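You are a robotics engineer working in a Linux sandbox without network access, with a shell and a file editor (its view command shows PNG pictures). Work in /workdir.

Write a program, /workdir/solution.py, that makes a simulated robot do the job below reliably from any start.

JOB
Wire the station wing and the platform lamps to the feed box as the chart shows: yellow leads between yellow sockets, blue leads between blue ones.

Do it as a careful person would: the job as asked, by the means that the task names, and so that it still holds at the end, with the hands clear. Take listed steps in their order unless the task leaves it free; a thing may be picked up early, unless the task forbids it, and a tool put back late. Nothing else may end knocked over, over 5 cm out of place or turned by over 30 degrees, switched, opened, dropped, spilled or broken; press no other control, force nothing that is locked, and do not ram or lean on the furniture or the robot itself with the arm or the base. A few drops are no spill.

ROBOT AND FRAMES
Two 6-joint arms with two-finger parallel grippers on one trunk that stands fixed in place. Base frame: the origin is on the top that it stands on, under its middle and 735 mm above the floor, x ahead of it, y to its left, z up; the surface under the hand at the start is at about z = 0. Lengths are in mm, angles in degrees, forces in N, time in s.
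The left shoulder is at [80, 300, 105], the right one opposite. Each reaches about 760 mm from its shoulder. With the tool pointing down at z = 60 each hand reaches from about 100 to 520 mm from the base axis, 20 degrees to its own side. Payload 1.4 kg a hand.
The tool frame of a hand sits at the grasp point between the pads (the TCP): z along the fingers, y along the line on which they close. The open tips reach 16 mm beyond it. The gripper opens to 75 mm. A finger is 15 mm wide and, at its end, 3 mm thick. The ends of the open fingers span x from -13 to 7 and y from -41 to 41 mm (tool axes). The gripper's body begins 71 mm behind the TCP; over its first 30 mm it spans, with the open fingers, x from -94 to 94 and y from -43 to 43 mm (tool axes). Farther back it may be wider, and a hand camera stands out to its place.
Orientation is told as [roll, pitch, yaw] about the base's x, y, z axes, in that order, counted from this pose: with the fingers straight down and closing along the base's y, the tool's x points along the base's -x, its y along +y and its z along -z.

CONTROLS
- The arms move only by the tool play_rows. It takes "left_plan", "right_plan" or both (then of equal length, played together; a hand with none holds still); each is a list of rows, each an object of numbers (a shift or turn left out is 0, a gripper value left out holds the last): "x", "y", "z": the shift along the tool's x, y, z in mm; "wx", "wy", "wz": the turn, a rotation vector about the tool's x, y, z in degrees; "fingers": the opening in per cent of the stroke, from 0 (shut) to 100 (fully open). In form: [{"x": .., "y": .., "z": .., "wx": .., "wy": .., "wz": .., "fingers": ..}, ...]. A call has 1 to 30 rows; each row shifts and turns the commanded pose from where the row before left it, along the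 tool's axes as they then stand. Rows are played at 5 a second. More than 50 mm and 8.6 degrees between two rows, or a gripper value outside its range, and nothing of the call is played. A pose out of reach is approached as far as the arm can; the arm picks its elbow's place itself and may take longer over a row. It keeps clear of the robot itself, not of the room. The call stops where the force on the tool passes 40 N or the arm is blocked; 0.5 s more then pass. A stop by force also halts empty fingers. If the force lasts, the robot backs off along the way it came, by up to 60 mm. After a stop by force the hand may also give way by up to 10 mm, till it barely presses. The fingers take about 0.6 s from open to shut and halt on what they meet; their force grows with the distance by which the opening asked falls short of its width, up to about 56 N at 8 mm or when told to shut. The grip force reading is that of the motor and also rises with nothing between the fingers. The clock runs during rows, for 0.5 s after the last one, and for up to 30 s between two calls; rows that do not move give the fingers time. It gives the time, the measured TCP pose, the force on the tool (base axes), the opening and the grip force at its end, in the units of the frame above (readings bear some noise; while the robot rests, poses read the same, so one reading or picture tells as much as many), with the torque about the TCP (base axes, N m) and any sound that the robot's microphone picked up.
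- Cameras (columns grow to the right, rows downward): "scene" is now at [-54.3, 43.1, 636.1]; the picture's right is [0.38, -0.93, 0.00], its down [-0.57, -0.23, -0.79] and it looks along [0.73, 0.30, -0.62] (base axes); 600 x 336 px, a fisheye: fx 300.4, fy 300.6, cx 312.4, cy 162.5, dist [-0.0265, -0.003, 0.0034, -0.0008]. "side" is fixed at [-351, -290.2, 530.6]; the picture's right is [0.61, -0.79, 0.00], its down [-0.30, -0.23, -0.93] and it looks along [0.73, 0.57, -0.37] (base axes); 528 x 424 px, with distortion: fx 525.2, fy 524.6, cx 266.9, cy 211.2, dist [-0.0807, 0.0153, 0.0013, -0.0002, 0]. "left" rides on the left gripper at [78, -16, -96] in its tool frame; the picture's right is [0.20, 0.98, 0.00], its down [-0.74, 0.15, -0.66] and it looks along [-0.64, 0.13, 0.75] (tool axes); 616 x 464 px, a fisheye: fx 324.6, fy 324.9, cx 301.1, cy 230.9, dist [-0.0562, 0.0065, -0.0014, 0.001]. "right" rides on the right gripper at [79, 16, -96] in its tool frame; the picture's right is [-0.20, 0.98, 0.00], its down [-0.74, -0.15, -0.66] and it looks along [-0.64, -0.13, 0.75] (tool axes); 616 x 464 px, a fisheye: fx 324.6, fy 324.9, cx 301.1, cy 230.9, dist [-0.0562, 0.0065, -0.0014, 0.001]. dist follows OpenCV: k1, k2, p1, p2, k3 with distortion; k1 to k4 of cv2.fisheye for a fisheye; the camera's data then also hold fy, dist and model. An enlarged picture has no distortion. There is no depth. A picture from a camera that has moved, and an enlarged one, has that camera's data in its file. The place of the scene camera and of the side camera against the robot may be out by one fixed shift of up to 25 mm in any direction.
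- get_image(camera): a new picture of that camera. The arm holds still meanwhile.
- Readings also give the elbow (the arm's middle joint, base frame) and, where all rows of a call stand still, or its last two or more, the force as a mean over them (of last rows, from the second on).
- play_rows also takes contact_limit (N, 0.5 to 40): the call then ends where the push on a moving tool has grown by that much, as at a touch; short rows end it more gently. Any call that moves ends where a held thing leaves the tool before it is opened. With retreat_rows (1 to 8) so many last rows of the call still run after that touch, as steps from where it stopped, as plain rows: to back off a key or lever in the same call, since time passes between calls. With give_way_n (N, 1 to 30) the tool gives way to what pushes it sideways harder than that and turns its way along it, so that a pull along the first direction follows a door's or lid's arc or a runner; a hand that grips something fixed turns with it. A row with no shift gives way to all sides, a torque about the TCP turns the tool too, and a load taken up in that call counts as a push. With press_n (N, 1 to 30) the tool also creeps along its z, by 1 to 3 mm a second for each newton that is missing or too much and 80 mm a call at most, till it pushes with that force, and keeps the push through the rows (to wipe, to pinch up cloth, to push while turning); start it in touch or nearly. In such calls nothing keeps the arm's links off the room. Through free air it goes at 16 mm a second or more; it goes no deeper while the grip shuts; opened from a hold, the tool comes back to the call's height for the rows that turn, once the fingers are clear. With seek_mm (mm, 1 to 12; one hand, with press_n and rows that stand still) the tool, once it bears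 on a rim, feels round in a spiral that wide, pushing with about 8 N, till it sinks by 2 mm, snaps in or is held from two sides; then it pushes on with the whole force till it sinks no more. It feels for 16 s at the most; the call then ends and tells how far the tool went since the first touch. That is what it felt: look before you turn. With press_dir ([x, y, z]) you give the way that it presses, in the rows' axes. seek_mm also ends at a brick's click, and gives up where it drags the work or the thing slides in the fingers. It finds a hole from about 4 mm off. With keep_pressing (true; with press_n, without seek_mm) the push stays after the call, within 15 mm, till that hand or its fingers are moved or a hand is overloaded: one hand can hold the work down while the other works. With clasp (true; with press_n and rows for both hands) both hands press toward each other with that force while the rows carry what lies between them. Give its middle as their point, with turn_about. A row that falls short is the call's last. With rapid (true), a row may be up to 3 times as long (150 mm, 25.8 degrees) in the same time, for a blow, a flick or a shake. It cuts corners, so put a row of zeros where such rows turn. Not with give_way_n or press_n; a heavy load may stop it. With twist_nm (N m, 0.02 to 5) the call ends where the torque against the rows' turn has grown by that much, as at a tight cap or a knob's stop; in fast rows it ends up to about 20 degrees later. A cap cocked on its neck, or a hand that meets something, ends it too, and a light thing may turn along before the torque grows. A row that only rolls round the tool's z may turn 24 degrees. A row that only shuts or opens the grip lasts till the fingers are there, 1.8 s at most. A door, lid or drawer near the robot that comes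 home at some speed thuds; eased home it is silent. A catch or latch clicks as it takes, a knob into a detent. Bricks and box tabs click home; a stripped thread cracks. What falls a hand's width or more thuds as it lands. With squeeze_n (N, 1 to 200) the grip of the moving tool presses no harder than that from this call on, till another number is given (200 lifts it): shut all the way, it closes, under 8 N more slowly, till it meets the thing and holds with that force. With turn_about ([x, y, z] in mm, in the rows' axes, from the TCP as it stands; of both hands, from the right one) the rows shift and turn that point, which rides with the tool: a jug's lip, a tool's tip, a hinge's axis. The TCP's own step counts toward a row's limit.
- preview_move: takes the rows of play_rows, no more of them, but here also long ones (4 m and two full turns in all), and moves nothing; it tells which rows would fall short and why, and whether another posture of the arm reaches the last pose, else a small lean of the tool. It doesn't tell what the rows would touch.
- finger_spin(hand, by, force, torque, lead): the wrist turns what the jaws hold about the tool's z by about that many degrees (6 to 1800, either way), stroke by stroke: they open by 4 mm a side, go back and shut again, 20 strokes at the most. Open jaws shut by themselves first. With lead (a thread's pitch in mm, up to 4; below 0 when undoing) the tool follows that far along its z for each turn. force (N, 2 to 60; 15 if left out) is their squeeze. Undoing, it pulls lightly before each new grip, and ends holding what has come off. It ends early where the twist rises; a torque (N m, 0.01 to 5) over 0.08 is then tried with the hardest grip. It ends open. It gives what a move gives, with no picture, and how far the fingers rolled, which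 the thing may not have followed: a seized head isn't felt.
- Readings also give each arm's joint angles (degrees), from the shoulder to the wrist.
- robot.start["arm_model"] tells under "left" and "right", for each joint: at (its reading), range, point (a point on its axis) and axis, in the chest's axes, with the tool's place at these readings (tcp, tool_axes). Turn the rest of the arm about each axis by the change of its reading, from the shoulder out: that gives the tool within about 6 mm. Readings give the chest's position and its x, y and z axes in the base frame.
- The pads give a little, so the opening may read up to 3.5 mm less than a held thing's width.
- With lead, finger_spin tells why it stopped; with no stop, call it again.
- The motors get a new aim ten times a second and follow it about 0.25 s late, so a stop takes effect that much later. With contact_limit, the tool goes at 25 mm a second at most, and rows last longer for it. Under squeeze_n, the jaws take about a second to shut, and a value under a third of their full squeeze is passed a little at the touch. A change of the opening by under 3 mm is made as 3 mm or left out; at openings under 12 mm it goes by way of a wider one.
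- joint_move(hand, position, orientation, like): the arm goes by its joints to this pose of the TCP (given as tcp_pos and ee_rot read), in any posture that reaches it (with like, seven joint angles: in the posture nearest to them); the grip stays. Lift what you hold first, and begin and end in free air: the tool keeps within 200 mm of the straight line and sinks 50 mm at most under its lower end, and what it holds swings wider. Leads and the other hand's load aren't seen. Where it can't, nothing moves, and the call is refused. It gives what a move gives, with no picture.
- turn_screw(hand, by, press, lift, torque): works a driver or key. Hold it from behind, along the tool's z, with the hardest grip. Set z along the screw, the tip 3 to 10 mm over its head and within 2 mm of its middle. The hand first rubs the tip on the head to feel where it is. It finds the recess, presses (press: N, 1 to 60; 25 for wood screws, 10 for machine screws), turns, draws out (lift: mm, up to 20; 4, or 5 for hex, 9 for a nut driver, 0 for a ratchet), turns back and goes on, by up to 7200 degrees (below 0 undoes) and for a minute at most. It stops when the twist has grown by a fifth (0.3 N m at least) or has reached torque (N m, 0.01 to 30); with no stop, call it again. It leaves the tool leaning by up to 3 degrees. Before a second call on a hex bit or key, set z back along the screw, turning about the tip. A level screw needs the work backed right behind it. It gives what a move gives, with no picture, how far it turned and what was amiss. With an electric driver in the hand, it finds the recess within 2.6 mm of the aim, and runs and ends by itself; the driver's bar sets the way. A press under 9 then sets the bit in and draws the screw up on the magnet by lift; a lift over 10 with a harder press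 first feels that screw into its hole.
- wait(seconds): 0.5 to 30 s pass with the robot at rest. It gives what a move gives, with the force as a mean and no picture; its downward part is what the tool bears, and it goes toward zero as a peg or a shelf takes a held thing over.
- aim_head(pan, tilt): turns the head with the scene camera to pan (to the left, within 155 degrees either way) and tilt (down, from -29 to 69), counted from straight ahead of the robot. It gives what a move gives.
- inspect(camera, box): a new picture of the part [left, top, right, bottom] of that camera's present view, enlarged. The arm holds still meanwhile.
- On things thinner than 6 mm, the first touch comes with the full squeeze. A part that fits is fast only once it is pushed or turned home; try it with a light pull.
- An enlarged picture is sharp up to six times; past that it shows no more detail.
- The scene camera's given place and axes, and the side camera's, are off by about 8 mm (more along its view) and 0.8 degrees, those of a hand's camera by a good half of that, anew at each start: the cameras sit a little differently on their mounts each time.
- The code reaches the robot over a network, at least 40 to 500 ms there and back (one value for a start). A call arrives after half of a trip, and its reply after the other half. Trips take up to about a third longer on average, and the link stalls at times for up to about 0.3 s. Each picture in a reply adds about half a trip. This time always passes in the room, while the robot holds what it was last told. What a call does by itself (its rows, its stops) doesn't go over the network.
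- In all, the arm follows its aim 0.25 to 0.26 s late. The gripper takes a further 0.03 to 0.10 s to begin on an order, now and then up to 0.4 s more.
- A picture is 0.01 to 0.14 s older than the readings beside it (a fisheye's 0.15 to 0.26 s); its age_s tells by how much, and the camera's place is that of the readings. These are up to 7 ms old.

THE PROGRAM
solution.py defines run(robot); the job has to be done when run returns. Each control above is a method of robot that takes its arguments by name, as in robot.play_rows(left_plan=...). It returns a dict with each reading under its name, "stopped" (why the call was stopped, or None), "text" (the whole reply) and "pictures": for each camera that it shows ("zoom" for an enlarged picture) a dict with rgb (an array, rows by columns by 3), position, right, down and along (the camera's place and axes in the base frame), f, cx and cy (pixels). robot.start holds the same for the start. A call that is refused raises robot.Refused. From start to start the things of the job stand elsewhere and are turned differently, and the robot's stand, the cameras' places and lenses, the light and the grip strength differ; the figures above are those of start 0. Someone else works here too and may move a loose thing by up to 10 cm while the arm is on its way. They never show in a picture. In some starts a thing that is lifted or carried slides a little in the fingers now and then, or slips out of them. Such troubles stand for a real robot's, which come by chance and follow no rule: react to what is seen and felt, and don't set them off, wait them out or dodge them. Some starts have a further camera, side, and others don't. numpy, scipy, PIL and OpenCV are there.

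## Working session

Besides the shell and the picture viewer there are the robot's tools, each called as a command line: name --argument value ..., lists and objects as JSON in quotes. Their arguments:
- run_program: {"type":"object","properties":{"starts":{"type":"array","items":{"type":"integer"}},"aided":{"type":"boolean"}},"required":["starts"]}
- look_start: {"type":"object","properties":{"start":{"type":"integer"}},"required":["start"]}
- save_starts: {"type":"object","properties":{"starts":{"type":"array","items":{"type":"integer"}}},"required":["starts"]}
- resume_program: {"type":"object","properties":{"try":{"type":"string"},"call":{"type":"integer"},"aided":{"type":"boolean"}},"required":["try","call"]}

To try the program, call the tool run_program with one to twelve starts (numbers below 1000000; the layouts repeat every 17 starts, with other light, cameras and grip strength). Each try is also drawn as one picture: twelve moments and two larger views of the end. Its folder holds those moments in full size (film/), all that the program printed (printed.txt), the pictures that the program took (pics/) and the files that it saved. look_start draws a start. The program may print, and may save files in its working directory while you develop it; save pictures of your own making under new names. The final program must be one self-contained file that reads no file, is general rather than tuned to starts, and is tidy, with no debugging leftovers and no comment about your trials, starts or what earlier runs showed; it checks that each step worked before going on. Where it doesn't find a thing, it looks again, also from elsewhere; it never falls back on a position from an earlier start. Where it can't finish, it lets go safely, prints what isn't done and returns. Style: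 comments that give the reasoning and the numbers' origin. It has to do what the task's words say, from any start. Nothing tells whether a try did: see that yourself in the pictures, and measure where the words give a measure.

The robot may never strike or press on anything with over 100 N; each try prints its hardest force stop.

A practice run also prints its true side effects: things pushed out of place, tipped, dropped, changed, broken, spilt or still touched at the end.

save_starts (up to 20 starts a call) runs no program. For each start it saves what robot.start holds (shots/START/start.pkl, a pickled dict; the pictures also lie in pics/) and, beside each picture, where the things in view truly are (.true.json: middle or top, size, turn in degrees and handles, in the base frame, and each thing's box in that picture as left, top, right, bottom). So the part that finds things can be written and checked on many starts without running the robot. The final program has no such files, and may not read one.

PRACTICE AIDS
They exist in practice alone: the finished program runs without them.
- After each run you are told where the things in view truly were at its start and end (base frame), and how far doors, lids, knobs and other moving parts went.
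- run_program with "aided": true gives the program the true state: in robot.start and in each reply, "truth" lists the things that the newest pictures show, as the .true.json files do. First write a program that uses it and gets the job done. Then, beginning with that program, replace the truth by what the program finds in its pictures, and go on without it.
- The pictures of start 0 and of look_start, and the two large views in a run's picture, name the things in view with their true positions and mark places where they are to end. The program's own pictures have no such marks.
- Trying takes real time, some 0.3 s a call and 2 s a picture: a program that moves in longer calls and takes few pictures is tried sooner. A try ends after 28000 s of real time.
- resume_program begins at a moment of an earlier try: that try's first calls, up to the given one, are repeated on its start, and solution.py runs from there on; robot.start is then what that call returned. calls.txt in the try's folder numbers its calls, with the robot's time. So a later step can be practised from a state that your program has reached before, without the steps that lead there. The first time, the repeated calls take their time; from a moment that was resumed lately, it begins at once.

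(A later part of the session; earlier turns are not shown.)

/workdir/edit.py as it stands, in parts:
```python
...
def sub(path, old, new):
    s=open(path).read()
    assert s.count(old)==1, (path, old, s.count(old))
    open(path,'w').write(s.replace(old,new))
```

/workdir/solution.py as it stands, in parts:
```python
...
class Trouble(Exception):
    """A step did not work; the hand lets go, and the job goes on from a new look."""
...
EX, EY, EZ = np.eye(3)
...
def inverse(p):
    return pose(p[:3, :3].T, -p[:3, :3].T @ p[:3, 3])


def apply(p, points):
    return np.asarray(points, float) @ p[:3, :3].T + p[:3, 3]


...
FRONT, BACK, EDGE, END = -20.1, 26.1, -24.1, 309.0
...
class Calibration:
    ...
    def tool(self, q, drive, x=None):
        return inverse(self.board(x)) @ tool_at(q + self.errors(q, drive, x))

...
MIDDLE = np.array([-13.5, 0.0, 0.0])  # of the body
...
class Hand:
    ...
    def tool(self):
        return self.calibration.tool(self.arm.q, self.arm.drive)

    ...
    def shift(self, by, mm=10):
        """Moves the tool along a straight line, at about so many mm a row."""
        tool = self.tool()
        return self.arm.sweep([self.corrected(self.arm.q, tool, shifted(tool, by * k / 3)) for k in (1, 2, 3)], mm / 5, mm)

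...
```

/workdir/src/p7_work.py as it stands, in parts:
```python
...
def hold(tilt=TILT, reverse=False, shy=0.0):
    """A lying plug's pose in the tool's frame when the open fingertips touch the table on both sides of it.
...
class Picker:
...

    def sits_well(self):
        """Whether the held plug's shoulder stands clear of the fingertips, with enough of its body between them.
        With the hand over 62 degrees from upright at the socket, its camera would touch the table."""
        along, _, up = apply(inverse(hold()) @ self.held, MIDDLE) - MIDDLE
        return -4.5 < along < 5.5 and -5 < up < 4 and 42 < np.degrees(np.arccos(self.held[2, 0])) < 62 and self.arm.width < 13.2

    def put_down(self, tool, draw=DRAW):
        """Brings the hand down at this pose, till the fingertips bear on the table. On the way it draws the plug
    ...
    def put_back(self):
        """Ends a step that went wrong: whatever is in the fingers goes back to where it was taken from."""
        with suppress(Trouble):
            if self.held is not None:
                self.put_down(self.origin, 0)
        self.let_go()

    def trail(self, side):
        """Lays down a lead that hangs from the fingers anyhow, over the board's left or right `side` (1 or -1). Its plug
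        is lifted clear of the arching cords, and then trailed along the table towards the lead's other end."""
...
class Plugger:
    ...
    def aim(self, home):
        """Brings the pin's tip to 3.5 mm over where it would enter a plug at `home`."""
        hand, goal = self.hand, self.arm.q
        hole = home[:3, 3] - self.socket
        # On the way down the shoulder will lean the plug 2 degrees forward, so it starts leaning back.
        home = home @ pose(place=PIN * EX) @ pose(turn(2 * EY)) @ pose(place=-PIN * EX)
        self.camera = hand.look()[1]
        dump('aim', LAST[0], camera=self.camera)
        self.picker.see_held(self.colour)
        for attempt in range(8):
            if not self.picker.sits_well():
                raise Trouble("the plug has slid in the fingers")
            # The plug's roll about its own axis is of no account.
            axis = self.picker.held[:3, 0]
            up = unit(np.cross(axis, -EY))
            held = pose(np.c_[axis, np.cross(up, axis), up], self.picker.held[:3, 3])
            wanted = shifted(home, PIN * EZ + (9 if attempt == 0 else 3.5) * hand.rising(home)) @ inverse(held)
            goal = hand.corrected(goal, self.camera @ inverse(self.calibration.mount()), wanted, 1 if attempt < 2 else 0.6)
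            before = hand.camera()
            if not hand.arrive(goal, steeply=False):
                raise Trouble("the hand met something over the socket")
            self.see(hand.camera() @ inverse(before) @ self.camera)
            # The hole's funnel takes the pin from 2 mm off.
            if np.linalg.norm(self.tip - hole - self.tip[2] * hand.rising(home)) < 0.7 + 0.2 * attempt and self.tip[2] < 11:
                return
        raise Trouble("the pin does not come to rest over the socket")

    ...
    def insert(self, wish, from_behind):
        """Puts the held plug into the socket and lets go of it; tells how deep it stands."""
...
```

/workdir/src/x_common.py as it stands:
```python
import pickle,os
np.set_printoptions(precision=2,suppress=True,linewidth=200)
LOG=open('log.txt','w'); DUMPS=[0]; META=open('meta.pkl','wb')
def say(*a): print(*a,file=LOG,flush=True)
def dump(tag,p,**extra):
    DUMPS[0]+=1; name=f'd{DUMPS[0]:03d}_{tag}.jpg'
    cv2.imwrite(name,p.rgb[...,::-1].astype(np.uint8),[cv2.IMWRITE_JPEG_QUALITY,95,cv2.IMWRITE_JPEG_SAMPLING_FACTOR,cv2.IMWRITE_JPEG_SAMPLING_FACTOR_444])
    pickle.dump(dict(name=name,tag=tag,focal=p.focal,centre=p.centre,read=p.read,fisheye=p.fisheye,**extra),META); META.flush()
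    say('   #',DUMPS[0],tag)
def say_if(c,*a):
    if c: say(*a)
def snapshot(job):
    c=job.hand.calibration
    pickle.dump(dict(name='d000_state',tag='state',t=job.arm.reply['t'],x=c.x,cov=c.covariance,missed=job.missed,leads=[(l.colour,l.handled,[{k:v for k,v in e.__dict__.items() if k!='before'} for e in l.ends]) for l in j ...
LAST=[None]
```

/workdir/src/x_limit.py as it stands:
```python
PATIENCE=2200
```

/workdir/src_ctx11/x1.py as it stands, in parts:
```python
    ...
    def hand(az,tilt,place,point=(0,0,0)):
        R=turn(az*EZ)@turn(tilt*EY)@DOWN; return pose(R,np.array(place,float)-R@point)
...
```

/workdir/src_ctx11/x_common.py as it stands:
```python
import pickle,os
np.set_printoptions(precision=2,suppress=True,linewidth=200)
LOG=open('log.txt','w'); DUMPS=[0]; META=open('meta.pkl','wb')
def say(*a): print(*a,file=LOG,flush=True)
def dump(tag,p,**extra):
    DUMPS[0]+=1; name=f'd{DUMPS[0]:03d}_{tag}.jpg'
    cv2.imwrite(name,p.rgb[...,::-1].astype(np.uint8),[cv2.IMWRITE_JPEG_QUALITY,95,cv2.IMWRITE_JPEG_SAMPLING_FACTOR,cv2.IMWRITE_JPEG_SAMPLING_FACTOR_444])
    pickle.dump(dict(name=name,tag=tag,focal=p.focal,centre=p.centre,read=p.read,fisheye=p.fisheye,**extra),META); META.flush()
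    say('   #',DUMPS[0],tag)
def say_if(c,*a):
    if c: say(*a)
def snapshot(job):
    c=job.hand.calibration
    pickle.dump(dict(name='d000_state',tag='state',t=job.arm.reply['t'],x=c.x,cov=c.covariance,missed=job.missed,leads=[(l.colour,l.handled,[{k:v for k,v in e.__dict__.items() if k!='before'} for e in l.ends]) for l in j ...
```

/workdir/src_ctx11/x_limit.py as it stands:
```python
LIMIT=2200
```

View /workdir/v/a.png

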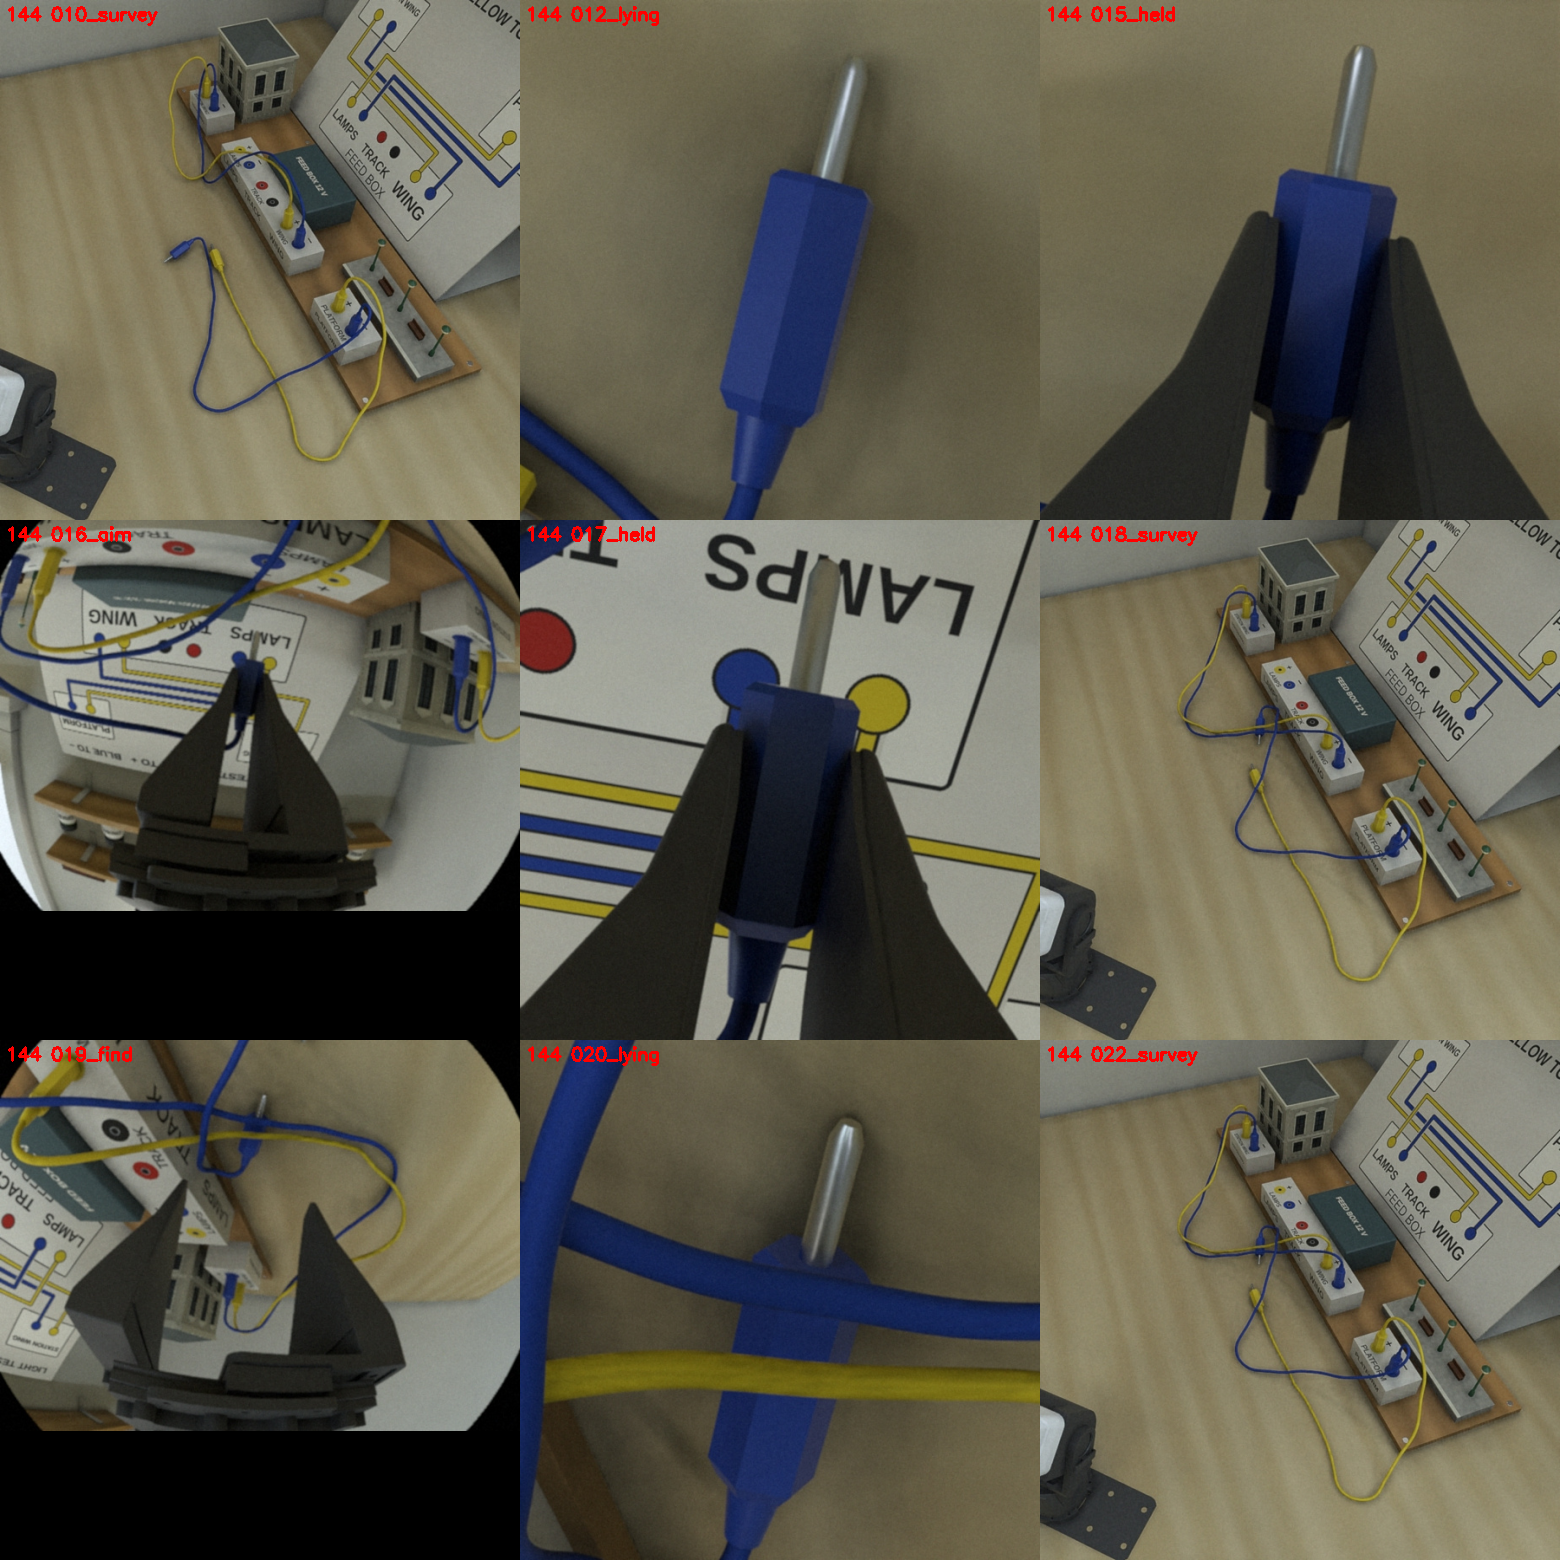

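```bash
cd /workdir; cat > /tmp/e.py <<'EOF'
import sys; sys.path.insert(0,'/workdir')
from edit import *
P7='/workdir/src/p7_work.py'
sub(P7,'''    def sits_well(self):
        """Whether the held plug's shoulder stands clear of the fingertips, with enough of its body between them.
        With the hand over 62 degrees from upright at the socket, its camera would touch the table."""
        along, _, up = apply(inverse(hold()) @ self.held, MIDDLE) - MIDDLE
        return -4.5 < along < 5.5 and -5 < up < 4 and 42 < np.degrees(np.arccos(self.held[2, 0])) < 62 and self.arm.width < 13.2
''','''    def sits_well(self, slack=0.0):
        """Whether the held plug's shoulder stands clear of the fingertips, with enough of its body between them.
        With the hand over 62 degrees from upright at the socket, its camera would touch the table.
        The `slack` is for measuring a second time what has passed once."""
        along, _, up = apply(inverse(hold()) @ self.held, MIDDLE) - MIDDLE
        lean = np.degrees(np.arccos(self.held[2, 0]))
        return max(abs(along - 0.5) - 4.8, abs(up + 0.5) - 4.3, abs(lean - 52) - 9.5, self.arm.width - 13.2) < slack
''')
sub(P7,"            if not self.picker.sits_well():\n                raise Trouble(\"the plug has slid","            if not self.picker.sits_well(0.8):\n                raise Trouble(\"the plug has slid")
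sub(P7,'''            if self.held is not None:
                self.put_down(self.origin, 0)
''','''            if self.held is not None:
                x, _, z = self.hand.tool()[:3, 3]
                if x > 2 * FRONT:  # over the board it first rises, or the pin would hook the arching cords
                    self.hand.shift(max(175 - z, 0) * EZ, 20)
                self.put_down(self.origin, 0)
''')
EOF
python3 /tmp/e.py; sed -i "s#^P1,P2.*#P1,P2,P3,P4,P5,P6,P7,P8=[sorted(__import__('glob').glob(f'/workdir/src/p{i}_*.py'))[0] for i in range(1,9)]; PX='/workdir/src/p7_xcord.py'#" edit.py; python3 build.py src/x_common.py src/x_limit.py; python3 -m py_compile solution.py; python3 -c "print([(s,s%17) for s in range(152,170)])"
```

```text
[(152, 16), (153, 0), (154, 1), (155, 2), (156, 3), (157, 4), (158, 5), (159, 6), (160, 7), (161, 8), (162, 9), (163, 10), (164, 11), (165, 12), (166, 13), (167, 14), (168, 15), (169, 16)]
```

run_program --starts '[152,153,154,155,156,157,158,159,160,161,163,164]'

```text
start 152: the program did not end by itself; ended at 614 s after 434 calls; force stops 0; side effects: none; picture: runs/041_start152/film.png
truly, at the start (base frame, mm): yellow lead middle [304.0, 286.0, 3.0]; yellow plug middle [206.0, 166.0, 6.0], turned 150.0 degrees; yellow plug middle [241.0, 146.0, 6.0], turned 149.0 degrees; yellow lead middle [292.0, -198.0, 2.0]; yellow plug middle [299.0, -44.0, 6.0], turned 170.0 degrees; yellow plug middle [339.0, -51.0, 6.0], turned 170.0 degrees; blue lead middle [277.0, 314.0, 3.0]; blue plug middle [315.0, 164.0, 6.0], turned -159.0 degrees; blue plug middle [353.0, 178.0, 6.0], turned -161.0 degrees; blue lead middle [158.0, -70.0, 2.0]; blue plug middle [201.0, 78.0, 6.0], turned 157.0 degrees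; blue plug middle [237.0, 62.0, 6.0], turned 157.0 degrees; wiring chart middle [636.0, 80.0, 133.0], turned -90.0 degrees; scatter jar middle [703.0, 265.0, 396.0], turned -102.0 degrees; scatter jar middle [703.0, 371.0, 396.0], turned -93.0 degrees; scatter jar middle [703.0, 159.0, 396.0], turned -75.0 degrees
truly, at the end (base frame, mm): yellow lead middle [328.0, 317.0, 20.0]; yellow plug middle [206.0, 162.0, 6.0], turned 156.0 degrees; yellow plug middle [411.0, 312.0, 52.0], turned 89.0 degrees; yellow lead middle [381.0, -1.0, 58.0]; yellow plug middle [411.0, 175.0, 52.0], turned -99.0 degrees; yellow plug middle [411.0, -118.0, 52.0], turned -91.0 degrees; blue lead middle [361.0, 329.0, 19.0]; blue plug middle [346.0, 174.0, 6.0], turned 147.0 degrees; blue plug middle [411.0, 278.0, 52.0], turned 92.0 degrees; blue lead middle [381.0, -37.0, 51.0]; blue plug middle [411.0, 141.0, 52.0], turned -130.0 degrees; blue plug middle [411.0, -152.0, 52.0], turned -91.0 degrees; scatter jar middle [703.0, -135.0, 396.0], turned -102.0 degrees
Trying anew: the way to the socket is blocked

start 153: the program ran to its end; ended at 1624 s after 965 calls; force stops 0; side effects: none; picture: runs/041_start153/film.png
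truly, at the start (base frame, mm): yellow lead middle [552.0, 424.0, 3.0]; yellow plug middle [402.0, 391.0, 6.0], turned 114.0 degrees; yellow plug middle [415.0, 352.0, 6.0], turned 111.0 degrees; yellow lead middle [331.0, 86.0, 16.0]; yellow plug middle [389.0, 219.0, 6.0], turned 161.0 degrees; yellow plug middle [427.0, 205.0, 6.0], turned 161.0 degrees; blue lead middle [569.0, 482.0, 3.0]; blue plug middle [507.0, 344.0, 6.0], turned 153.0 degrees; blue plug middle [541.0, 328.0, 6.0], turned 159.0 degrees; blue lead middle [248.0, 166.0, 2.0]; blue plug middle [283.0, 316.0, 6.0], turned 159.0 degrees; blue plug middle [321.0, 302.0, 6.0], turned 159.0 degrees; scatter jar middle [543.0, -168.0, 396.0], turned -147.0 degrees; model goods van middle [556.0, -153.0, 527.0], turned 43.0 degrees; wiring chart middle [640.0, 8.0, 133.0], turned -135.0 degrees; scatter jar middle [618.0, -93.0, 396.0], turned -138.0 degrees
truly, at the end (base frame, mm): yellow lead middle [525.0, 283.0, 42.0]; yellow plug middle [446.0, 147.0, 52.0], turned 98.0 degrees; yellow plug middle [652.0, 354.0, 52.0], turned 60.0 degrees; yellow lead middle [403.0, 149.0, 56.0]; yellow plug middle [556.0, 257.0, 52.0], turned -137.0 degrees; yellow plug middle [349.0, 50.0, 52.0], turned -136.0 degrees; blue lead middle [539.0, 268.0, 48.0]; blue plug middle [422.0, 123.0, 52.0], turned 145.0 degrees; blue plug middle [629.0, 330.0, 52.0], turned 49.0 degrees; blue lead middle [393.0, 122.0, 55.0]; blue plug middle [532.0, 233.0, 52.0], turned -135.0 degrees; blue plug middle [325.0, 26.0, 52.0], turned -135.0 degrees; scatter jar middle [543.0, -168.0, 396.0], turned -147.0 degrees; model goods van middle [556.0, -153.0, 527.0], turned 43.0 degrees; scatter jar middle [618.0, -93.0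, 396.0], turned -138.0 degrees
Trying anew: the plug is not in the fingers
Trying anew: the plug does not sit well in the fingers
Trying anew: the plug does not sit well in the fingers
Trying anew: the plug does not sit well in the fingers
Trying anew: the plug does not sit well in the fingers
Trying anew: the plug does not sit well in the fingers
Trying anew: the plug does not sit well in the fingers
Trying anew: the plug does not sit well in the fingers
Trying anew: the plug does not sit well in the fingers
All eight plugs are home.

start 154: the program ran to its end; ended at 973 s after 778 calls; force stops 0; side effects: none; picture: runs/041_start154/film.png
truly, at the start (base frame, mm): yellow lead middle [569.0, 508.0, 2.0]; yellow plug middle [450.0, 409.0, 6.0], turned 137.0 degrees; yellow plug middle [480.0, 382.0, 6.0], turned 137.0 degrees; yellow lead middle [291.0, 66.0, 3.0]; yellow plug middle [369.0, 181.0, 6.0], turned 164.0 degrees; yellow plug middle [407.0, 171.0, 6.0], turned 164.0 degrees; blue lead middle [578.0, 371.0, 2.0]; blue plug middle [473.0, 276.0, 6.0], turned 114.0 degrees; blue plug middle [486.0, 241.0, 6.0], turned 122.0 degrees; blue lead middle [258.0, 116.0, 2.0]; blue plug middle [294.0, 266.0, 6.0], turned 159.0 degrees; blue plug middle [331.0, 252.0, 6.0], turned 159.0 degrees; scatter jar middle [543.0, -168.0, 396.0], turned -147.0 degrees; wiring chart middle [665.0, 34.0, 133.0], turned -135.0 degrees; model goods van middle [556.0, -153.0, 527.0], turned 43.0 degrees; scatter jar middle [618.0, -93.0, 396.0], turned -138.0 degrees
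truly, at the end (base frame, mm): yellow lead middle [535.0, 299.0, 46.0]; yellow plug middle [446.0, 147.0, 52.0], turned 95.0 degrees; yellow plug middle [653.0, 354.0, 52.0], turned 53.0 degrees; yellow lead middle [406.0, 153.0, 52.0]; yellow plug middle [555.0, 258.0, 52.0], turned -136.0 degrees; yellow plug middle [349.0, 50.0, 52.0], turned -135.0 degrees; blue lead middle [532.0, 281.0, 49.0]; blue plug middle [422.0, 123.0, 52.0], turned 87.0 degrees; blue plug middle [629.0, 330.0, 52.0], turned 20.0 degrees; blue lead middle [406.0, 122.0, 65.0]; blue plug middle [532.0, 234.0, 52.0], turned -136.0 degrees; blue plug middle [325.0, 26.0, 52.0], turned -135.0 degrees; scatter jar middle [543.0, -168.0, 396.0], turned -147.0 degrees; model goods van middle [556.0, -153.0, 527.0], turned 43.0 degrees; scatter jar middle [618.0, -93.0, 396.0], turned -138.0 degrees
Trying anew: the plug does not sit well in the fingers
Trying anew: the way to the socket is blocked
All eight plugs are home.

start 155: the program ran to its end; ended at 676 s after 554 calls; force stops 0; side effects: none; picture: runs/041_start155/film.png
truly, at the start (base frame, mm): yellow lead middle [517.0, 452.0, 2.0]; yellow plug middle [386.0, 371.0, 6.0], turned 129.0 degrees; yellow plug middle [411.0, 340.0, 6.0], turned 129.0 degrees; yellow lead middle [258.0, 97.0, 2.0]; yellow plug middle [358.0, 215.0, 6.0], turned 132.0 degrees; yellow plug middle [385.0, 185.0, 6.0], turned 132.0 degrees; blue lead middle [575.0, 396.0, 2.0]; blue plug middle [449.0, 311.0, 6.0], turned 123.0 degrees; blue plug middle [471.0, 277.0, 6.0], turned 123.0 degrees; blue lead middle [117.0, 154.0, 2.0]; blue plug middle [253.0, 227.0, 6.0], turned 111.0 degrees; blue plug middle [267.0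, 190.0, 6.0], turned 111.0 degrees; scatter jar middle [543.0, -168.0, 396.0], turned -147.0 degrees; wiring chart middle [641.0, 22.0, 133.0], turned -136.0 degrees; model goods van middle [556.0, -153.0, 527.0], turned 43.0 degrees; scatter jar middle [618.0, -93.0, 396.0], turned -138.0 degrees
truly, at the end (base frame, mm): yellow lead middle [548.0, 294.0, 52.0]; yellow plug middle [446.0, 147.0, 52.0], turned 22.0 degrees; yellow plug middle [653.0, 354.0, 52.0], turned 51.0 degrees; yellow lead middle [410.0, 140.0, 61.0]; yellow plug middle [555.0, 258.0, 52.0], turned -136.0 degrees; yellow plug middle [349.0, 50.0, 52.0], turned -136.0 degrees; blue lead middle [533.0, 284.0, 51.0]; blue plug middle [421.0, 123.0, 52.0], turned 87.0 degrees; blue plug middle [629.0, 330.0, 52.0], turned 46.0 degrees; blue lead middle [398.0, 124.0, 63.0]; blue plug middle [531.0, 233.0, 52.0], turned -76.0 degrees; blue plug middle [325.0, 26.0, 52.0], turned -134.0 degrees; scatter jar middle [543.0, -168.0, 396.0], turned -147.0 degrees; model goods van middle [556.0, -153.0, 527.0], turned 43.0 degrees; scatter jar middle [618.0, -93.0, 396.0], turned -138.0 degrees
All eight plugs are home.

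start 156: the program ran to its end; ended at 824 s after 645 calls; force stops 0; side effects: none; picture: runs/041_start156/film.png
truly, at the start (base frame, mm): yellow lead middle [492.0, 466.0, 2.0]; yellow plug middle [369.0, 372.0, 6.0], turned 135.0 degrees; yellow plug middle [397.0, 344.0, 6.0], turned 135.0 degrees; yellow lead middle [262.0, 58.0, 2.0]; yellow plug middle [349.0, 172.0, 6.0], turned 156.0 degrees; yellow plug middle [385.0, 156.0, 6.0], turned 156.0 degrees; blue lead middle [562.0, 360.0, 2.0]; blue plug middle [437.0, 292.0, 6.0], turned 105.0 degrees; blue plug middle [447.0, 253.0, 6.0], turned 105.0 degrees; blue lead middle [224.0, 166.0, 2.0]; blue plug middle [287.0, 307.0, 6.0], turned 148.0 degrees; blue plug middle [321.0, 287.0, 6.0], turned 148.0 degrees; scatter jar middle [543.0, -168.0, 396.0], turned -147.0 degrees; wiring chart middle [622.0, 1.0, 133.0], turned -135.0 degrees; model goods van middle [556.0, -153.0, 527.0], turned 43.0 degrees; scatter jar middle [618.0, -93.0, 396.0], turned -138.0 degrees
truly, at the end (base frame, mm): yellow lead middle [543.0, 287.0, 54.0]; yellow plug middle [446.0, 147.0, 52.0], turned 86.0 degrees; yellow plug middle [653.0, 354.0, 53.0], turned 62.0 degrees; yellow lead middle [403.0, 150.0, 56.0]; yellow plug middle [556.0, 258.0, 52.0], turned -135.0 degrees; yellow plug middle [349.0, 50.0, 52.0], turned -134.0 degrees; blue lead middle [555.0, 270.0, 69.0]; blue plug middle [421.0, 123.0, 52.0], turned 23.0 degrees; blue plug middle [629.0, 330.0, 52.0], turned 45.0 degrees; blue lead middle [395.0, 128.0, 62.0]; blue plug middle [532.0, 233.0, 52.0], turned -136.0 degrees; blue plug middle [325.0, 26.0, 52.0], turned -137.0 degrees; scatter jar middle [543.0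, -168.0, 396.0], turned -147.0 degrees; model goods van middle [556.0, -153.0, 527.0], turned 43.0 degrees; scatter jar middle [618.0, -93.0, 396.0], turned -138.0 degrees
Trying anew: the plug does not sit well in the fingers
All eight plugs are home.

start 157: the program ran to its end; ended at 1094 s after 620 calls; force stops 0; side effects: none; picture: runs/041_start157/film.png
truly, at the start (base frame, mm): yellow lead middle [261.0, 655.0, 2.0]; yellow plug middle [225.0, 504.0, 6.0], turned 174.0 degrees; yellow plug middle [265.0, 500.0, 6.0], turned 174.0 degrees; yellow lead middle [347.0, 164.0, 2.0]; yellow plug middle [333.0, 308.0, 6.0], turned -163.0 degrees; yellow plug middle [372.0, 319.0, 6.0], turned -163.0 degrees; blue lead middle [350.0, 573.0, 2.0]; blue plug middle [339.0, 439.0, 6.0], turned 149.0 degrees; blue plug middle [352.0, 418.0, 6.0], turned 142.0 degrees; blue lead middle [205.0, 195.0, 2.0]; blue plug middle [198.0, 349.0, 6.0], turned 175.0 degrees; blue plug middle [237.0, 346.0, 6.0], turned 175.0 degrees
truly, at the end (base frame, mm): yellow lead middle [369.0, 494.0, 44.0]; yellow plug middle [411.0, 319.0, 52.0], turned 130.0 degrees; yellow plug middle [411.0, 612.0, 52.0], turned 91.0 degrees; yellow lead middle [397.0, 293.0, 63.0]; yellow plug middle [411.0, 475.0, 52.0], turned -94.0 degrees; yellow plug middle [411.0, 182.0, 52.0], turned -89.0 degrees; blue lead middle [385.0, 477.0, 54.0]; blue plug middle [411.0, 285.0, 52.0], turned 130.0 degrees; blue plug middle [411.0, 578.0, 52.0], turned 89.0 degrees; blue lead middle [397.0, 272.0, 64.0]; blue plug middle [411.0, 441.0, 52.0], turned -90.0 degrees; blue plug middle [411.0, 148.0, 52.0], turned -90.0 degrees
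Trying anew: the plug does not sit well in the fingers
All eight plugs are home.

start 158: the program ran to its end; ended at 983 s after 625 calls; force stops 0; side effects: none; picture: runs/041_start158/film.png
truly, at the start (base frame, mm): yellow lead middle [453.0, 457.0, 2.0]; yellow plug middle [335.0, 357.0, 6.0], turned 138.0 degrees; yellow plug middle [364.0, 330.0, 6.0], turned 138.0 degrees; yellow lead middle [255.0, 71.0, 2.0]; yellow plug middle [359.0, 187.0, 6.0], turned 137.0 degrees; yellow plug middle [383.0, 153.0, 6.0], turned 139.0 degrees; blue lead middle [620.0, 402.0, 2.0]; blue plug middle [487.0, 323.0, 6.0], turned 128.0 degrees; blue plug middle [511.0, 291.0, 6.0], turned 128.0 degrees; blue lead middle [307.0, 143.0, 3.0]; blue plug middle [388.0, 277.0, 6.0], turned 140.0 degrees; blue plug middle [417.0, 249.0, 6.0], turned 143.0 degrees; scatter jar middle [543.0, -168.0, 396.0], turned -147.0 degrees; wiring chart middle [660.0, 38.0, 133.0], turned -133.0 degrees; model goods van middle [556.0, -153.0, 527.0], turned 43.0 degrees; scatter jar middle [618.0, -93.0, 396.0], turned -138.0 degrees
truly, at the end (base frame, mm): yellow lead middle [548.0, 295.0, 55.0]; yellow plug middle [446.0, 147.0, 52.0], turned 85.0 degrees; yellow plug middle [653.0, 354.0, 52.0], turned 52.0 degrees; yellow lead middle [414.0, 136.0, 64.0]; yellow plug middle [556.0, 258.0, 52.0], turned -136.0 degrees; yellow plug middle [349.0, 50.0, 52.0], turned -135.0 degrees; blue lead middle [534.0, 284.0, 51.0]; blue plug middle [421.0, 123.0, 52.0], turned 87.0 degrees; blue plug middle [629.0, 330.0, 52.0], turned 51.0 degrees; blue lead middle [402.0, 122.0, 65.0]; blue plug middle [532.0, 233.0, 52.0], turned -145.0 degrees; blue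 plug middle [325.0, 26.0, 52.0], turned -136.0 degrees; scatter jar middle [543.0, -168.0, 396.0], turned -147.0 degrees; model goods van middle [556.0, -153.0, 527.0], turned 43.0 degrees; scatter jar middle [618.0, -93.0, 396.0], turned -138.0 degrees
Trying anew: the plug does not sit well in the fingers
All eight plugs are home.

start 159: the program ran to its end; ended at 840 s after 625 calls; force stops 0; side effects: none; picture: runs/041_start159/film.png
truly, at the start (base frame, mm): yellow lead middle [542.0, 482.0, 2.0]; yellow plug middle [427.0, 409.0, 6.0], turned 101.0 degrees; yellow plug middle [435.0, 370.0, 6.0], turned 101.0 degrees; yellow lead middle [251.0, 30.0, 5.0]; yellow plug middle [331.0, 152.0, 6.0], turned 155.0 degrees; yellow plug middle [367.0, 135.0, 6.0], turned 155.0 degrees; blue lead middle [523.0, 389.0, 2.0]; blue plug middle [421.0, 272.0, 6.0], turned 146.0 degrees; blue plug middle [455.0, 250.0, 6.0], turned 146.0 degrees; blue lead middle [195.0, 67.0, 2.0]; blue plug middle [260.0, 207.0, 6.0], turned 148.0 degrees; blue plug middle [294.0, 186.0, 6.0], turned 148.0 degrees; scatter jar middle [543.0, -168.0, 396.0], turned -147.0 degrees; wiring chart middle [648.0, 31.0, 133.0], turned -135.0 degrees; model goods van middle [556.0, -153.0, 527.0], turned 43.0 degrees; scatter jar middle [618.0, -93.0, 396.0], turned -138.0 degrees
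truly, at the end (base frame, mm): yellow lead middle [541.0, 291.0, 51.0]; yellow plug middle [446.0, 147.0, 52.0], turned 81.0 degrees; yellow plug middle [653.0, 354.0, 52.0], turned 58.0 degrees; yellow lead middle [410.0, 149.0, 58.0]; yellow plug middle [556.0, 258.0, 52.0], turned -136.0 degrees; yellow plug middle [349.0, 50.0, 52.0], turned -137.0 degrees; blue lead middle [534.0, 279.0, 54.0]; blue plug middle [421.0, 123.0, 52.0], turned 86.0 degrees; blue plug middle [629.0, 330.0, 52.0], turned 46.0 degrees; blue lead middle [399.0, 135.0, 57.0]; blue plug middle [532.0, 233.0, 52.0], turned -76.0 degrees; blue plug middle [325.0, 26.0, 52.0], turned -136.0 degrees; scatter jar middle [543.0, -168.0, 396.0], turned -147.0 degrees; model goods van middle [556.0, -153.0, 527.0], turned 43.0 degrees; scatter jar middle [618.0, -93.0, 396.0], turned -138.0 degrees
Trying anew: the plug does not sit well in the fingers
Trying anew: the plug does not sit well in the fingers
All eight plugs are home.

start 160: the program ran to its end; ended at 872 s after 493 calls; force stops 0; side effects: none; picture: runs/041_start160/film.png
truly, at the start (base frame, mm): yellow lead middle [250.0, 306.0, 2.0]; yellow plug middle [179.0, 169.0, 6.0], turned 160.0 degrees; yellow plug middle [216.0, 156.0, 6.0], turned 160.0 degrees; yellow lead middle [338.0, -89.0, 2.0]; yellow plug middle [299.0, 50.0, 6.0], turned -153.0 degrees; yellow plug middle [335.0, 69.0, 6.0], turned -153.0 degrees; blue lead middle [341.0, 318.0, 2.0]; blue plug middle [287.0, 173.0, 6.0], turned 167.0 degrees; blue plug middle [326.0, 164.0, 6.0], turned 167.0 degrees; blue lead middle [128.0, -75.0, 2.0]; blue plug middle [197.0, 63.0, 6.0], turned 146.0 degrees; blue plug middle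 [230.0, 40.0, 6.0], turned 146.0 degrees; wiring chart middle [635.0, 29.0, 133.0], turned -90.0 degrees; scatter jar middle [703.0, 265.0, 396.0], turned -102.0 degrees; scatter jar middle [703.0, 371.0, 396.0], turned -93.0 degrees; scatter jar middle [703.0, 159.0, 396.0], turned -75.0 degrees
truly, at the end (base frame, mm): yellow lead middle [389.0, 192.0, 62.0]; yellow plug middle [411.0, 19.0, 52.0], turned 32.0 degrees; yellow plug middle [411.0, 312.0, 52.0], turned 91.0 degrees; yellow lead middle [388.0, -11.0, 57.0]; yellow plug middle [411.0, 175.0, 52.0], turned -129.0 degrees; yellow plug middle [411.0, -118.0, 52.0], turned -89.0 degrees; blue lead middle [392.0, 160.0, 64.0]; blue plug middle [411.0, -15.0, 52.0], turned 31.0 degrees; blue plug middle [411.0, 278.0, 52.0], turned 91.0 degrees; blue lead middle [360.0, -37.0, 47.0]; blue plug middle [411.0, 141.0, 52.0], turned -130.0 degrees; blue plug middle [411.0, -152.0, 52.0], turned -98.0 degrees; scatter jar middle [703.0, -135.0, 396.0], turned -102.0 degrees
All eight plugs are home.

start 161: the program ran to its end; ended at 733 s after 616 calls; force stops 0; side effects: none; picture: runs/041_start161/film.png
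truly, at the start (base frame, mm): yellow lead middle [539.0, 557.0, 2.0]; yellow plug middle [456.0, 427.0, 6.0], turned 155.0 degrees; yellow plug middle [492.0, 410.0, 6.0], turned 155.0 degrees; yellow lead middle [280.0, 104.0, 2.0]; yellow plug middle [385.0, 218.0, 6.0], turned 130.0 degrees; yellow plug middle [411.0, 188.0, 6.0], turned 130.0 degrees; blue lead middle [571.0, 401.0, 2.0]; blue plug middle [446.0, 310.0, 6.0], turned 133.0 degrees; blue plug middle [473.0, 281.0, 6.0], turned 133.0 degrees; blue lead middle [203.0, 208.0, 2.0]; blue plug middle [304.0, 325.0, 6.0], turned 132.0 degrees; blue plug middle [331.0, 295.0, 6.0], turned 132.0 degrees; scatter jar middle [543.0, -168.0, 396.0], turned -147.0 degrees; wiring chart middle [648.0, 31.0, 133.0], turned -135.0 degrees; model goods van middle [556.0, -153.0, 527.0], turned 43.0 degrees; scatter jar middle [618.0, -93.0, 396.0], turned -138.0 degrees
truly, at the end (base frame, mm): yellow lead middle [553.0, 297.0, 53.0]; yellow plug middle [446.0, 147.0, 52.0], turned 25.0 degrees; yellow plug middle [653.0, 354.0, 52.0], turned 51.0 degrees; yellow lead middle [411.0, 137.0, 63.0]; yellow plug middle [555.0, 258.0, 52.0], turned -136.0 degrees; yellow plug middle [349.0, 50.0, 52.0], turned -135.0 degrees; blue lead middle [534.0, 284.0, 52.0]; blue plug middle [421.0, 123.0, 52.0], turned 86.0 degrees; blue plug middle [629.0, 330.0, 52.0], turned 46.0 degrees; blue lead middle [399.0, 124.0, 63.0]; blue plug middle [532.0, 234.0, 52.0], turned -135.0 degrees; blue plug middle [325.0, 26.0, 52.0], turned -135.0 degrees; scatter jar middle [543.0, -168.0, 396.0], turned -147.0 degrees; model goods van middle [556.0, -153.0, 527.0], turned 43.0 degrees; scatter jar middle [618.0, -93.0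, 396.0], turned -138.0 degrees
Trying anew: the plug does not sit well in the fingers
All eight plugs are home.

start 163: the program ran to its end; ended at 1032 s after 785 calls; force stops 0; side effects: none; picture: runs/041_start163/film.png
truly, at the start (base frame, mm): yellow lead middle [557.0, 547.0, 2.0]; yellow plug middle [449.0, 437.0, 6.0], turned 143.0 degrees; yellow plug middle [481.0, 413.0, 6.0], turned 143.0 degrees; yellow lead middle [324.0, 197.0, 2.0]; yellow plug middle [415.0, 321.0, 6.0], turned 104.0 degrees; yellow plug middle [425.0, 282.0, 6.0], turned 104.0 degrees; blue lead middle [616.0, 431.0, 2.0]; blue plug middle [495.0, 343.0, 6.0], turned 123.0 degrees; blue plug middle [516.0, 310.0, 6.0], turned 123.0 degrees; blue lead middle [202.0, 199.0, 2.0]; blue plug middle [323.0, 296.0, 6.0], turned 121.0 degrees; blue plug middle [343.0, 261.0, 6.0], turned 121.0 degrees; scatter jar middle [543.0, -168.0, 396.0], turned -147.0 degrees; wiring chart middle [648.0, 31.0, 133.0], turned -135.0 degrees; model goods van middle [556.0, -153.0, 527.0], turned 43.0 degrees; scatter jar middle [618.0, -93.0, 396.0], turned -138.0 degrees
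truly, at the end (base frame, mm): yellow lead middle [550.0, 295.0, 52.0]; yellow plug middle [446.0, 147.0, 52.0], turned 85.0 degrees; yellow plug middle [653.0, 354.0, 52.0], turned 57.0 degrees; yellow lead middle [455.0, 163.0, 75.0]; yellow plug middle [556.0, 258.0, 52.0], turned -136.0 degrees; yellow plug middle [349.0, 50.0, 52.0], turned -136.0 degrees; blue lead middle [532.0, 283.0, 48.0]; blue plug middle [421.0, 123.0, 52.0], turned 88.0 degrees; blue plug middle [629.0, 330.0, 52.0], turned 57.0 degrees; blue lead middle [379.0, 138.0, 53.0]; blue plug middle [532.0, 233.0, 52.0], turned -136.0 degrees; blue plug middle [325.0, 26.0, 52.0], turned -137.0 degrees; scatter jar middle [543.0, -168.0, 396.0], turned -147.0 degrees; model goods van middle [556.0, -153.0, 527.0], turned 43.0 degrees; scatter jar middle [618.0, -93.0, 396.0], turned -138.0 degrees
Trying anew: the plug does not sit well in the fingers
Trying anew: the plug is not in the fingers
All eight plugs are home.

start 164: the program did not end by itself; ended at 545 s after 365 calls; force stops 0; side effects: none; picture: runs/041_start164/film.png
truly, at the start (base frame, mm): yellow lead middle [560.0, 513.0, 2.0]; yellow plug middle [458.0, 396.0, 6.0], turned 146.0 degrees; yellow plug middle [491.0, 374.0, 6.0], turned 146.0 degrees; yellow lead middle [219.0, 123.0, 2.0]; yellow plug middle [362.0, 183.0, 6.0], turned 105.0 degrees; yellow plug middle [372.0, 144.0, 6.0], turned 105.0 degrees; blue lead middle [532.0, 394.0, 2.0]; blue plug middle [402.0, 309.0, 6.0], turned 131.0 degrees; blue plug middle [428.0, 279.0, 6.0], turned 131.0 degrees; blue lead middle [217.0, 255.0, 2.0]; blue plug middle [324.0, 367.0, 6.0], turned 129.0 degrees; blue plug middle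 [349.0, 336.0, 6.0], turned 129.0 degrees; scatter jar middle [543.0, -168.0, 396.0], turned -147.0 degrees; wiring chart middle [649.0, 28.0, 133.0], turned -135.0 degrees; model goods van middle [556.0, -153.0, 527.0], turned 43.0 degrees; scatter jar middle [618.0, -93.0, 396.0], turned -138.0 degrees
truly, at the end (base frame, mm): yellow lead middle [649.0, 427.0, 45.0]; yellow plug middle [446.0, 391.0, 6.0], turned 110.0 degrees; yellow plug middle [653.0, 355.0, 52.0], turned 51.0 degrees; yellow lead middle [257.0, 44.0, 29.0]; yellow plug middle [364.0, 186.0, 6.0], turned 121.0 degrees; yellow plug middle [349.0, 50.0, 52.0], turned -136.0 degrees; blue lead middle [587.0, 402.0, 28.0]; blue plug middle [401.0, 309.0, 6.0], turned 133.0 degrees; blue plug middle [629.0, 330.0, 52.0], turned 46.0 degrees; blue lead middle [262.0, 132.0, 24.0]; blue plug middle [323.0, 362.0, 6.0], turned 166.0 degrees; blue plug middle [325.0, 26.0, 52.0], turned -136.0 degrees; scatter jar middle [543.0, -168.0, 396.0], turned -147.0 degrees; model goods van middle [556.0, -153.0, 527.0], turned 43.0 degrees; scatter jar middle [618.0, -93.0, 396.0], turned -138.0 degrees
Trying anew: the plug does not sit well in the fingers
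```

```bash
cd /workdir; for s in 152 164; do echo == $s; ls -la --time-style=full-iso runs/041_start$s | grep -v jpg | head -12; tail -5 runs/041_start$s/printed.txt; tail -4 runs/041_start$s/calls.txt; tail -14 runs/041_start$s/log.txt | cut -c1-170; done; for d in runs/041_start*; do echo $d $(stat -c %y $d/d001_survey.jpg | cut -c12-19) $(stat -c %y $d/log.txt| cut -c12-19) $(tail -1 $d/log.txt|cut -c1-140); done; free -g; df -h /workdir
```

```text
== 152
total 13040
drwxr-xr-x   4 agent agent    4096 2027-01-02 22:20:38.218064295 +0000 .
drwxr-xr-x 124 agent agent    4096 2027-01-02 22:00:13.998019551 +0000 ..
-rw-r--r--   1 agent agent    9196 1970-01-01 00:00:00.000000000 +0000 calls.txt
drwxr-xr-x   2 agent agent    4096 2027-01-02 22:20:38.026064288 +0000 film
-rw-r--r--   1 agent agent 1361683 1970-01-01 00:00:00.000000000 +0000 film.png
-rw-r--r--   1 agent agent   30742 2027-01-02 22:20:21.098063669 +0000 log.txt
-rw-r--r--   1 agent agent  173515 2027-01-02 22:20:17.546118732 +0000 meta.pkl
drwxr-xr-x   2 agent agent   16384 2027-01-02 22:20:20.670753246 +0000 pics
-rw-r--r--   1 agent agent      46 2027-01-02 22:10:30.578042086 +0000 printed.txt
-rw-r--r--   1 agent agent  105525 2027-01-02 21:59:58.064195759 +0000 solution.py
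Trying anew: the way to the socket is blocked
431 611.2 s inspect
432 611.5 s inspect
433 612.1 s inspect
434 613.8 s inspect
  HEARD ['heard: snap'] 595.5
    ~ 595.5 5 [  9.  -9. 144.  -8.  64. -19.] [ 0.   3.3  3.7 10.8  2.6 -0.1] ['heard: snap']
  held [29.  0.  0.] [-0.1 -0.3 -1.3] 0.65 10.1 kept
   # 112 held
  socket tip [ -0.6   0.1 -13.6] lean [0.2 1.1] 0.56 [0.3, 0.0, 12.3]
   # 113 see
    ~ 600.7 5 [ 10.  -9. 144.  -9.  64. -19.] [-0.   0.1  0.2  0.6  0.3  0. ] 
    ~ 605.4 9 [  5. -21. 145.   3.  60. -23.] [-0.5 -1.2  0.7  1.6 -1.1 -1. ] 
  INSERTED True 13.6 605.4
    ~ 610.1 20 [  2. -36.  74.  25.  92.  -1.] [-2.7 -0.6  0.   1.3 -1.2  1.9] 
   # 114 survey
  STANDS -231.8 0.66
  survey blue [0.97 0.55] [1.82 1.44 1.3  0.92] [-64.   96.    5.6] -120
  survey blue [ 0.57 -0.07] [0.82 0.84 0.21 0.13] [-50.  113.    5.6] 50
== 164
total 9448
drwxr-xr-x   4 agent agent    4096 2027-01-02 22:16:03.274054246 +0000 .
drwxr-xr-x 124 agent agent    4096 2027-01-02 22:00:13.998019551 +0000 ..
-rw-r--r--   1 agent agent    7670 1970-01-01 00:00:00.000000000 +0000 calls.txt
drwxr-xr-x   2 agent agent    4096 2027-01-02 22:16:03.122054241 +0000 film
-rw-r--r--   1 agent agent 1393973 1970-01-01 00:00:00.000000000 +0000 film.png
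-rw-r--r--   1 agent agent   26729 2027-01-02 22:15:37.406053301 +0000 log.txt
-rw-r--r--   1 agent agent  149309 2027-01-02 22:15:33.430053155 +0000 meta.pkl
drwxr-xr-x   2 agent agent   12288 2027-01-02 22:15:36.901730760 +0000 pics
-rw-r--r--   1 agent agent      55 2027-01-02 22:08:47.126038305 +0000 printed.txt
-rw-r--r--   1 agent agent  105525 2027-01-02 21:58:44.582678488 +0000 solution.py
Trying anew: the plug does not sit well in the fingers
362 541.9 s inspect
363 542.3 s inspect
364 543.0 s inspect
365 544.8 s inspect
  HEARD ['heard: snap'] 526.6
    ~ 526.6 5 [ 48. -11. 146. -12.  91.   4.] [ 0.1  3.5  4.2 11.6 -0.3  0.4] ['heard: snap']
  held [ 1.  0. -0.] [-0.6 -0.4 -0.4] 0.75 11.5 kept
   # 82 held
  socket tip [ -0.3   0.2 -13.8] lean [-0.  -0.3] 0.68 [-1.7, 0.8, 15.3]
   # 83 see
    ~ 531.8 5 [ 47. -11. 146. -14.  91.   4.] [ 0.2  0.1  0.   1.2 -0.3  0.2] 
    ~ 535.7 10 [ 48. -25. 148.  -2.  91.   4.] [ 0.4 -0.9  1.3  1.1 -0.1  0.3] 
  INSERTED True 13.8 535.7
    ~ 540.6 21 [ -0. -37.  75.  24.  88.  -0.] [-0.   0.3 -1.4  2.1  0.8 -0.6] 
   # 84 survey
  survey blue [1.  0.5] [1.91 1.54 1.22 0.96] [-238.     3.     5.6] 120
  survey blue [0.96 0.55] [1.85 1.58 1.38 1.14] [-146.    23.     5.6] -90
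  survey blue [0.59 0.25] [0.94 0.93 0.7  0.6 ] [-228.   -17.     5.6] -60
runs/041_start152 22:00:57 22:20:21 survey blue [ 0.57 -0.07] [0.82 0.84 0.21 0.13] [-50. 113. 5.6] 50
runs/041_start153 22:00:01 22:53:34 FINAL [('Sb', 13.9), ('Wb', 16.3), ('Lb', 13.9), ('Pb', 13.6), ('Sy', 14.1), ('Wy', 14.0), ('Ly', 13.8), ('Py', 14.2)]
runs/041_start154 22:00:20 22:31:04 FINAL [('Sb', 14.1), ('Wb', 13.7), ('Lb', 14.0), ('Pb', 14.1), ('Sy', 14.1), ('Wy', 14.1), ('Ly', 14.2), ('Py', 14.5)]
runs/041_start155 22:00:24 22:22:52 FINAL [('Sb', 14.0), ('Wb', 13.8), ('Lb', 13.0), ('Pb', 13.6), ('Sy', 14.1), ('Wy', 14.0), ('Ly', 13.9), ('Py', 14.0)]
runs/041_start156 22:00:21 22:30:19 FINAL [('Sb', 13.7), ('Wb', 13.9), ('Lb', 13.9), ('Pb', 13.8), ('Sy', 13.7), ('Wy', 14.4), ('Ly', 13.7), ('Py', 13.8)]
runs/041_start157 22:01:23 22:33:23 FINAL [('Sb', 14.0), ('Wb', 13.9), ('Lb', 13.8), ('Pb', 13.8), ('Sy', 14.1), ('Wy', 13.9), ('Ly', 14.1), ('Py', 13.8)]
runs/041_start158 21:59:57 22:30:46 FINAL [('Sb', 13.0), ('Wb', 13.8), ('Lb', 14.0), ('Pb', 13.7), ('Sy', 13.8), ('Wy', 13.9), ('Ly', 13.8), ('Py', 13.8)]
runs/041_start159 22:01:02 22:27:43 FINAL [('Sb', 14.0), ('Wb', 13.7), ('Lb', 13.7), ('Pb', 13.7), ('Sy', 14.0), ('Wy', 13.3), ('Ly', 13.8), ('Py', 13.8)]
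runs/041_start160 21:59:55 22:23:55 FINAL [('Sb', 14.3), ('Wb', 14.1), ('Lb', 14.0), ('Pb', 13.9), ('Sy', 14.0), ('Wy', 14.0), ('Ly', 13.8), ('Py', 13.7)]
runs/041_start161 22:00:36 22:24:33 FINAL [('Sb', 14.1), ('Wb', 13.9), ('Lb', 13.6), ('Pb', 13.8), ('Sy', 14.0), ('Wy', 13.7), ('Ly', 14.0), ('Py', 14.1)]
runs/041_start163 22:01:00 22:35:04 FINAL [('Sb', 13.7), ('Wb', 13.8), ('Lb', 13.7), ('Pb', 13.2), ('Sy', 13.5), ('Wy', 14.0), ('Ly', 13.8), ('Py', 13.7)]
runs/041_start164 21:59:49 22:15:37 survey blue [0.59 0.25] [0.94 0.93 0.7 0.6 ] [-228. -17. 5.6] -60
               total        used        free      shared  buff/cache   available
Mem:               3           0           3           0           0           3
Swap:              0           0           0
Filesystem      Size  Used Avail Use% Mounted on
/dev/vda        252G   16G   66G  20% /
```

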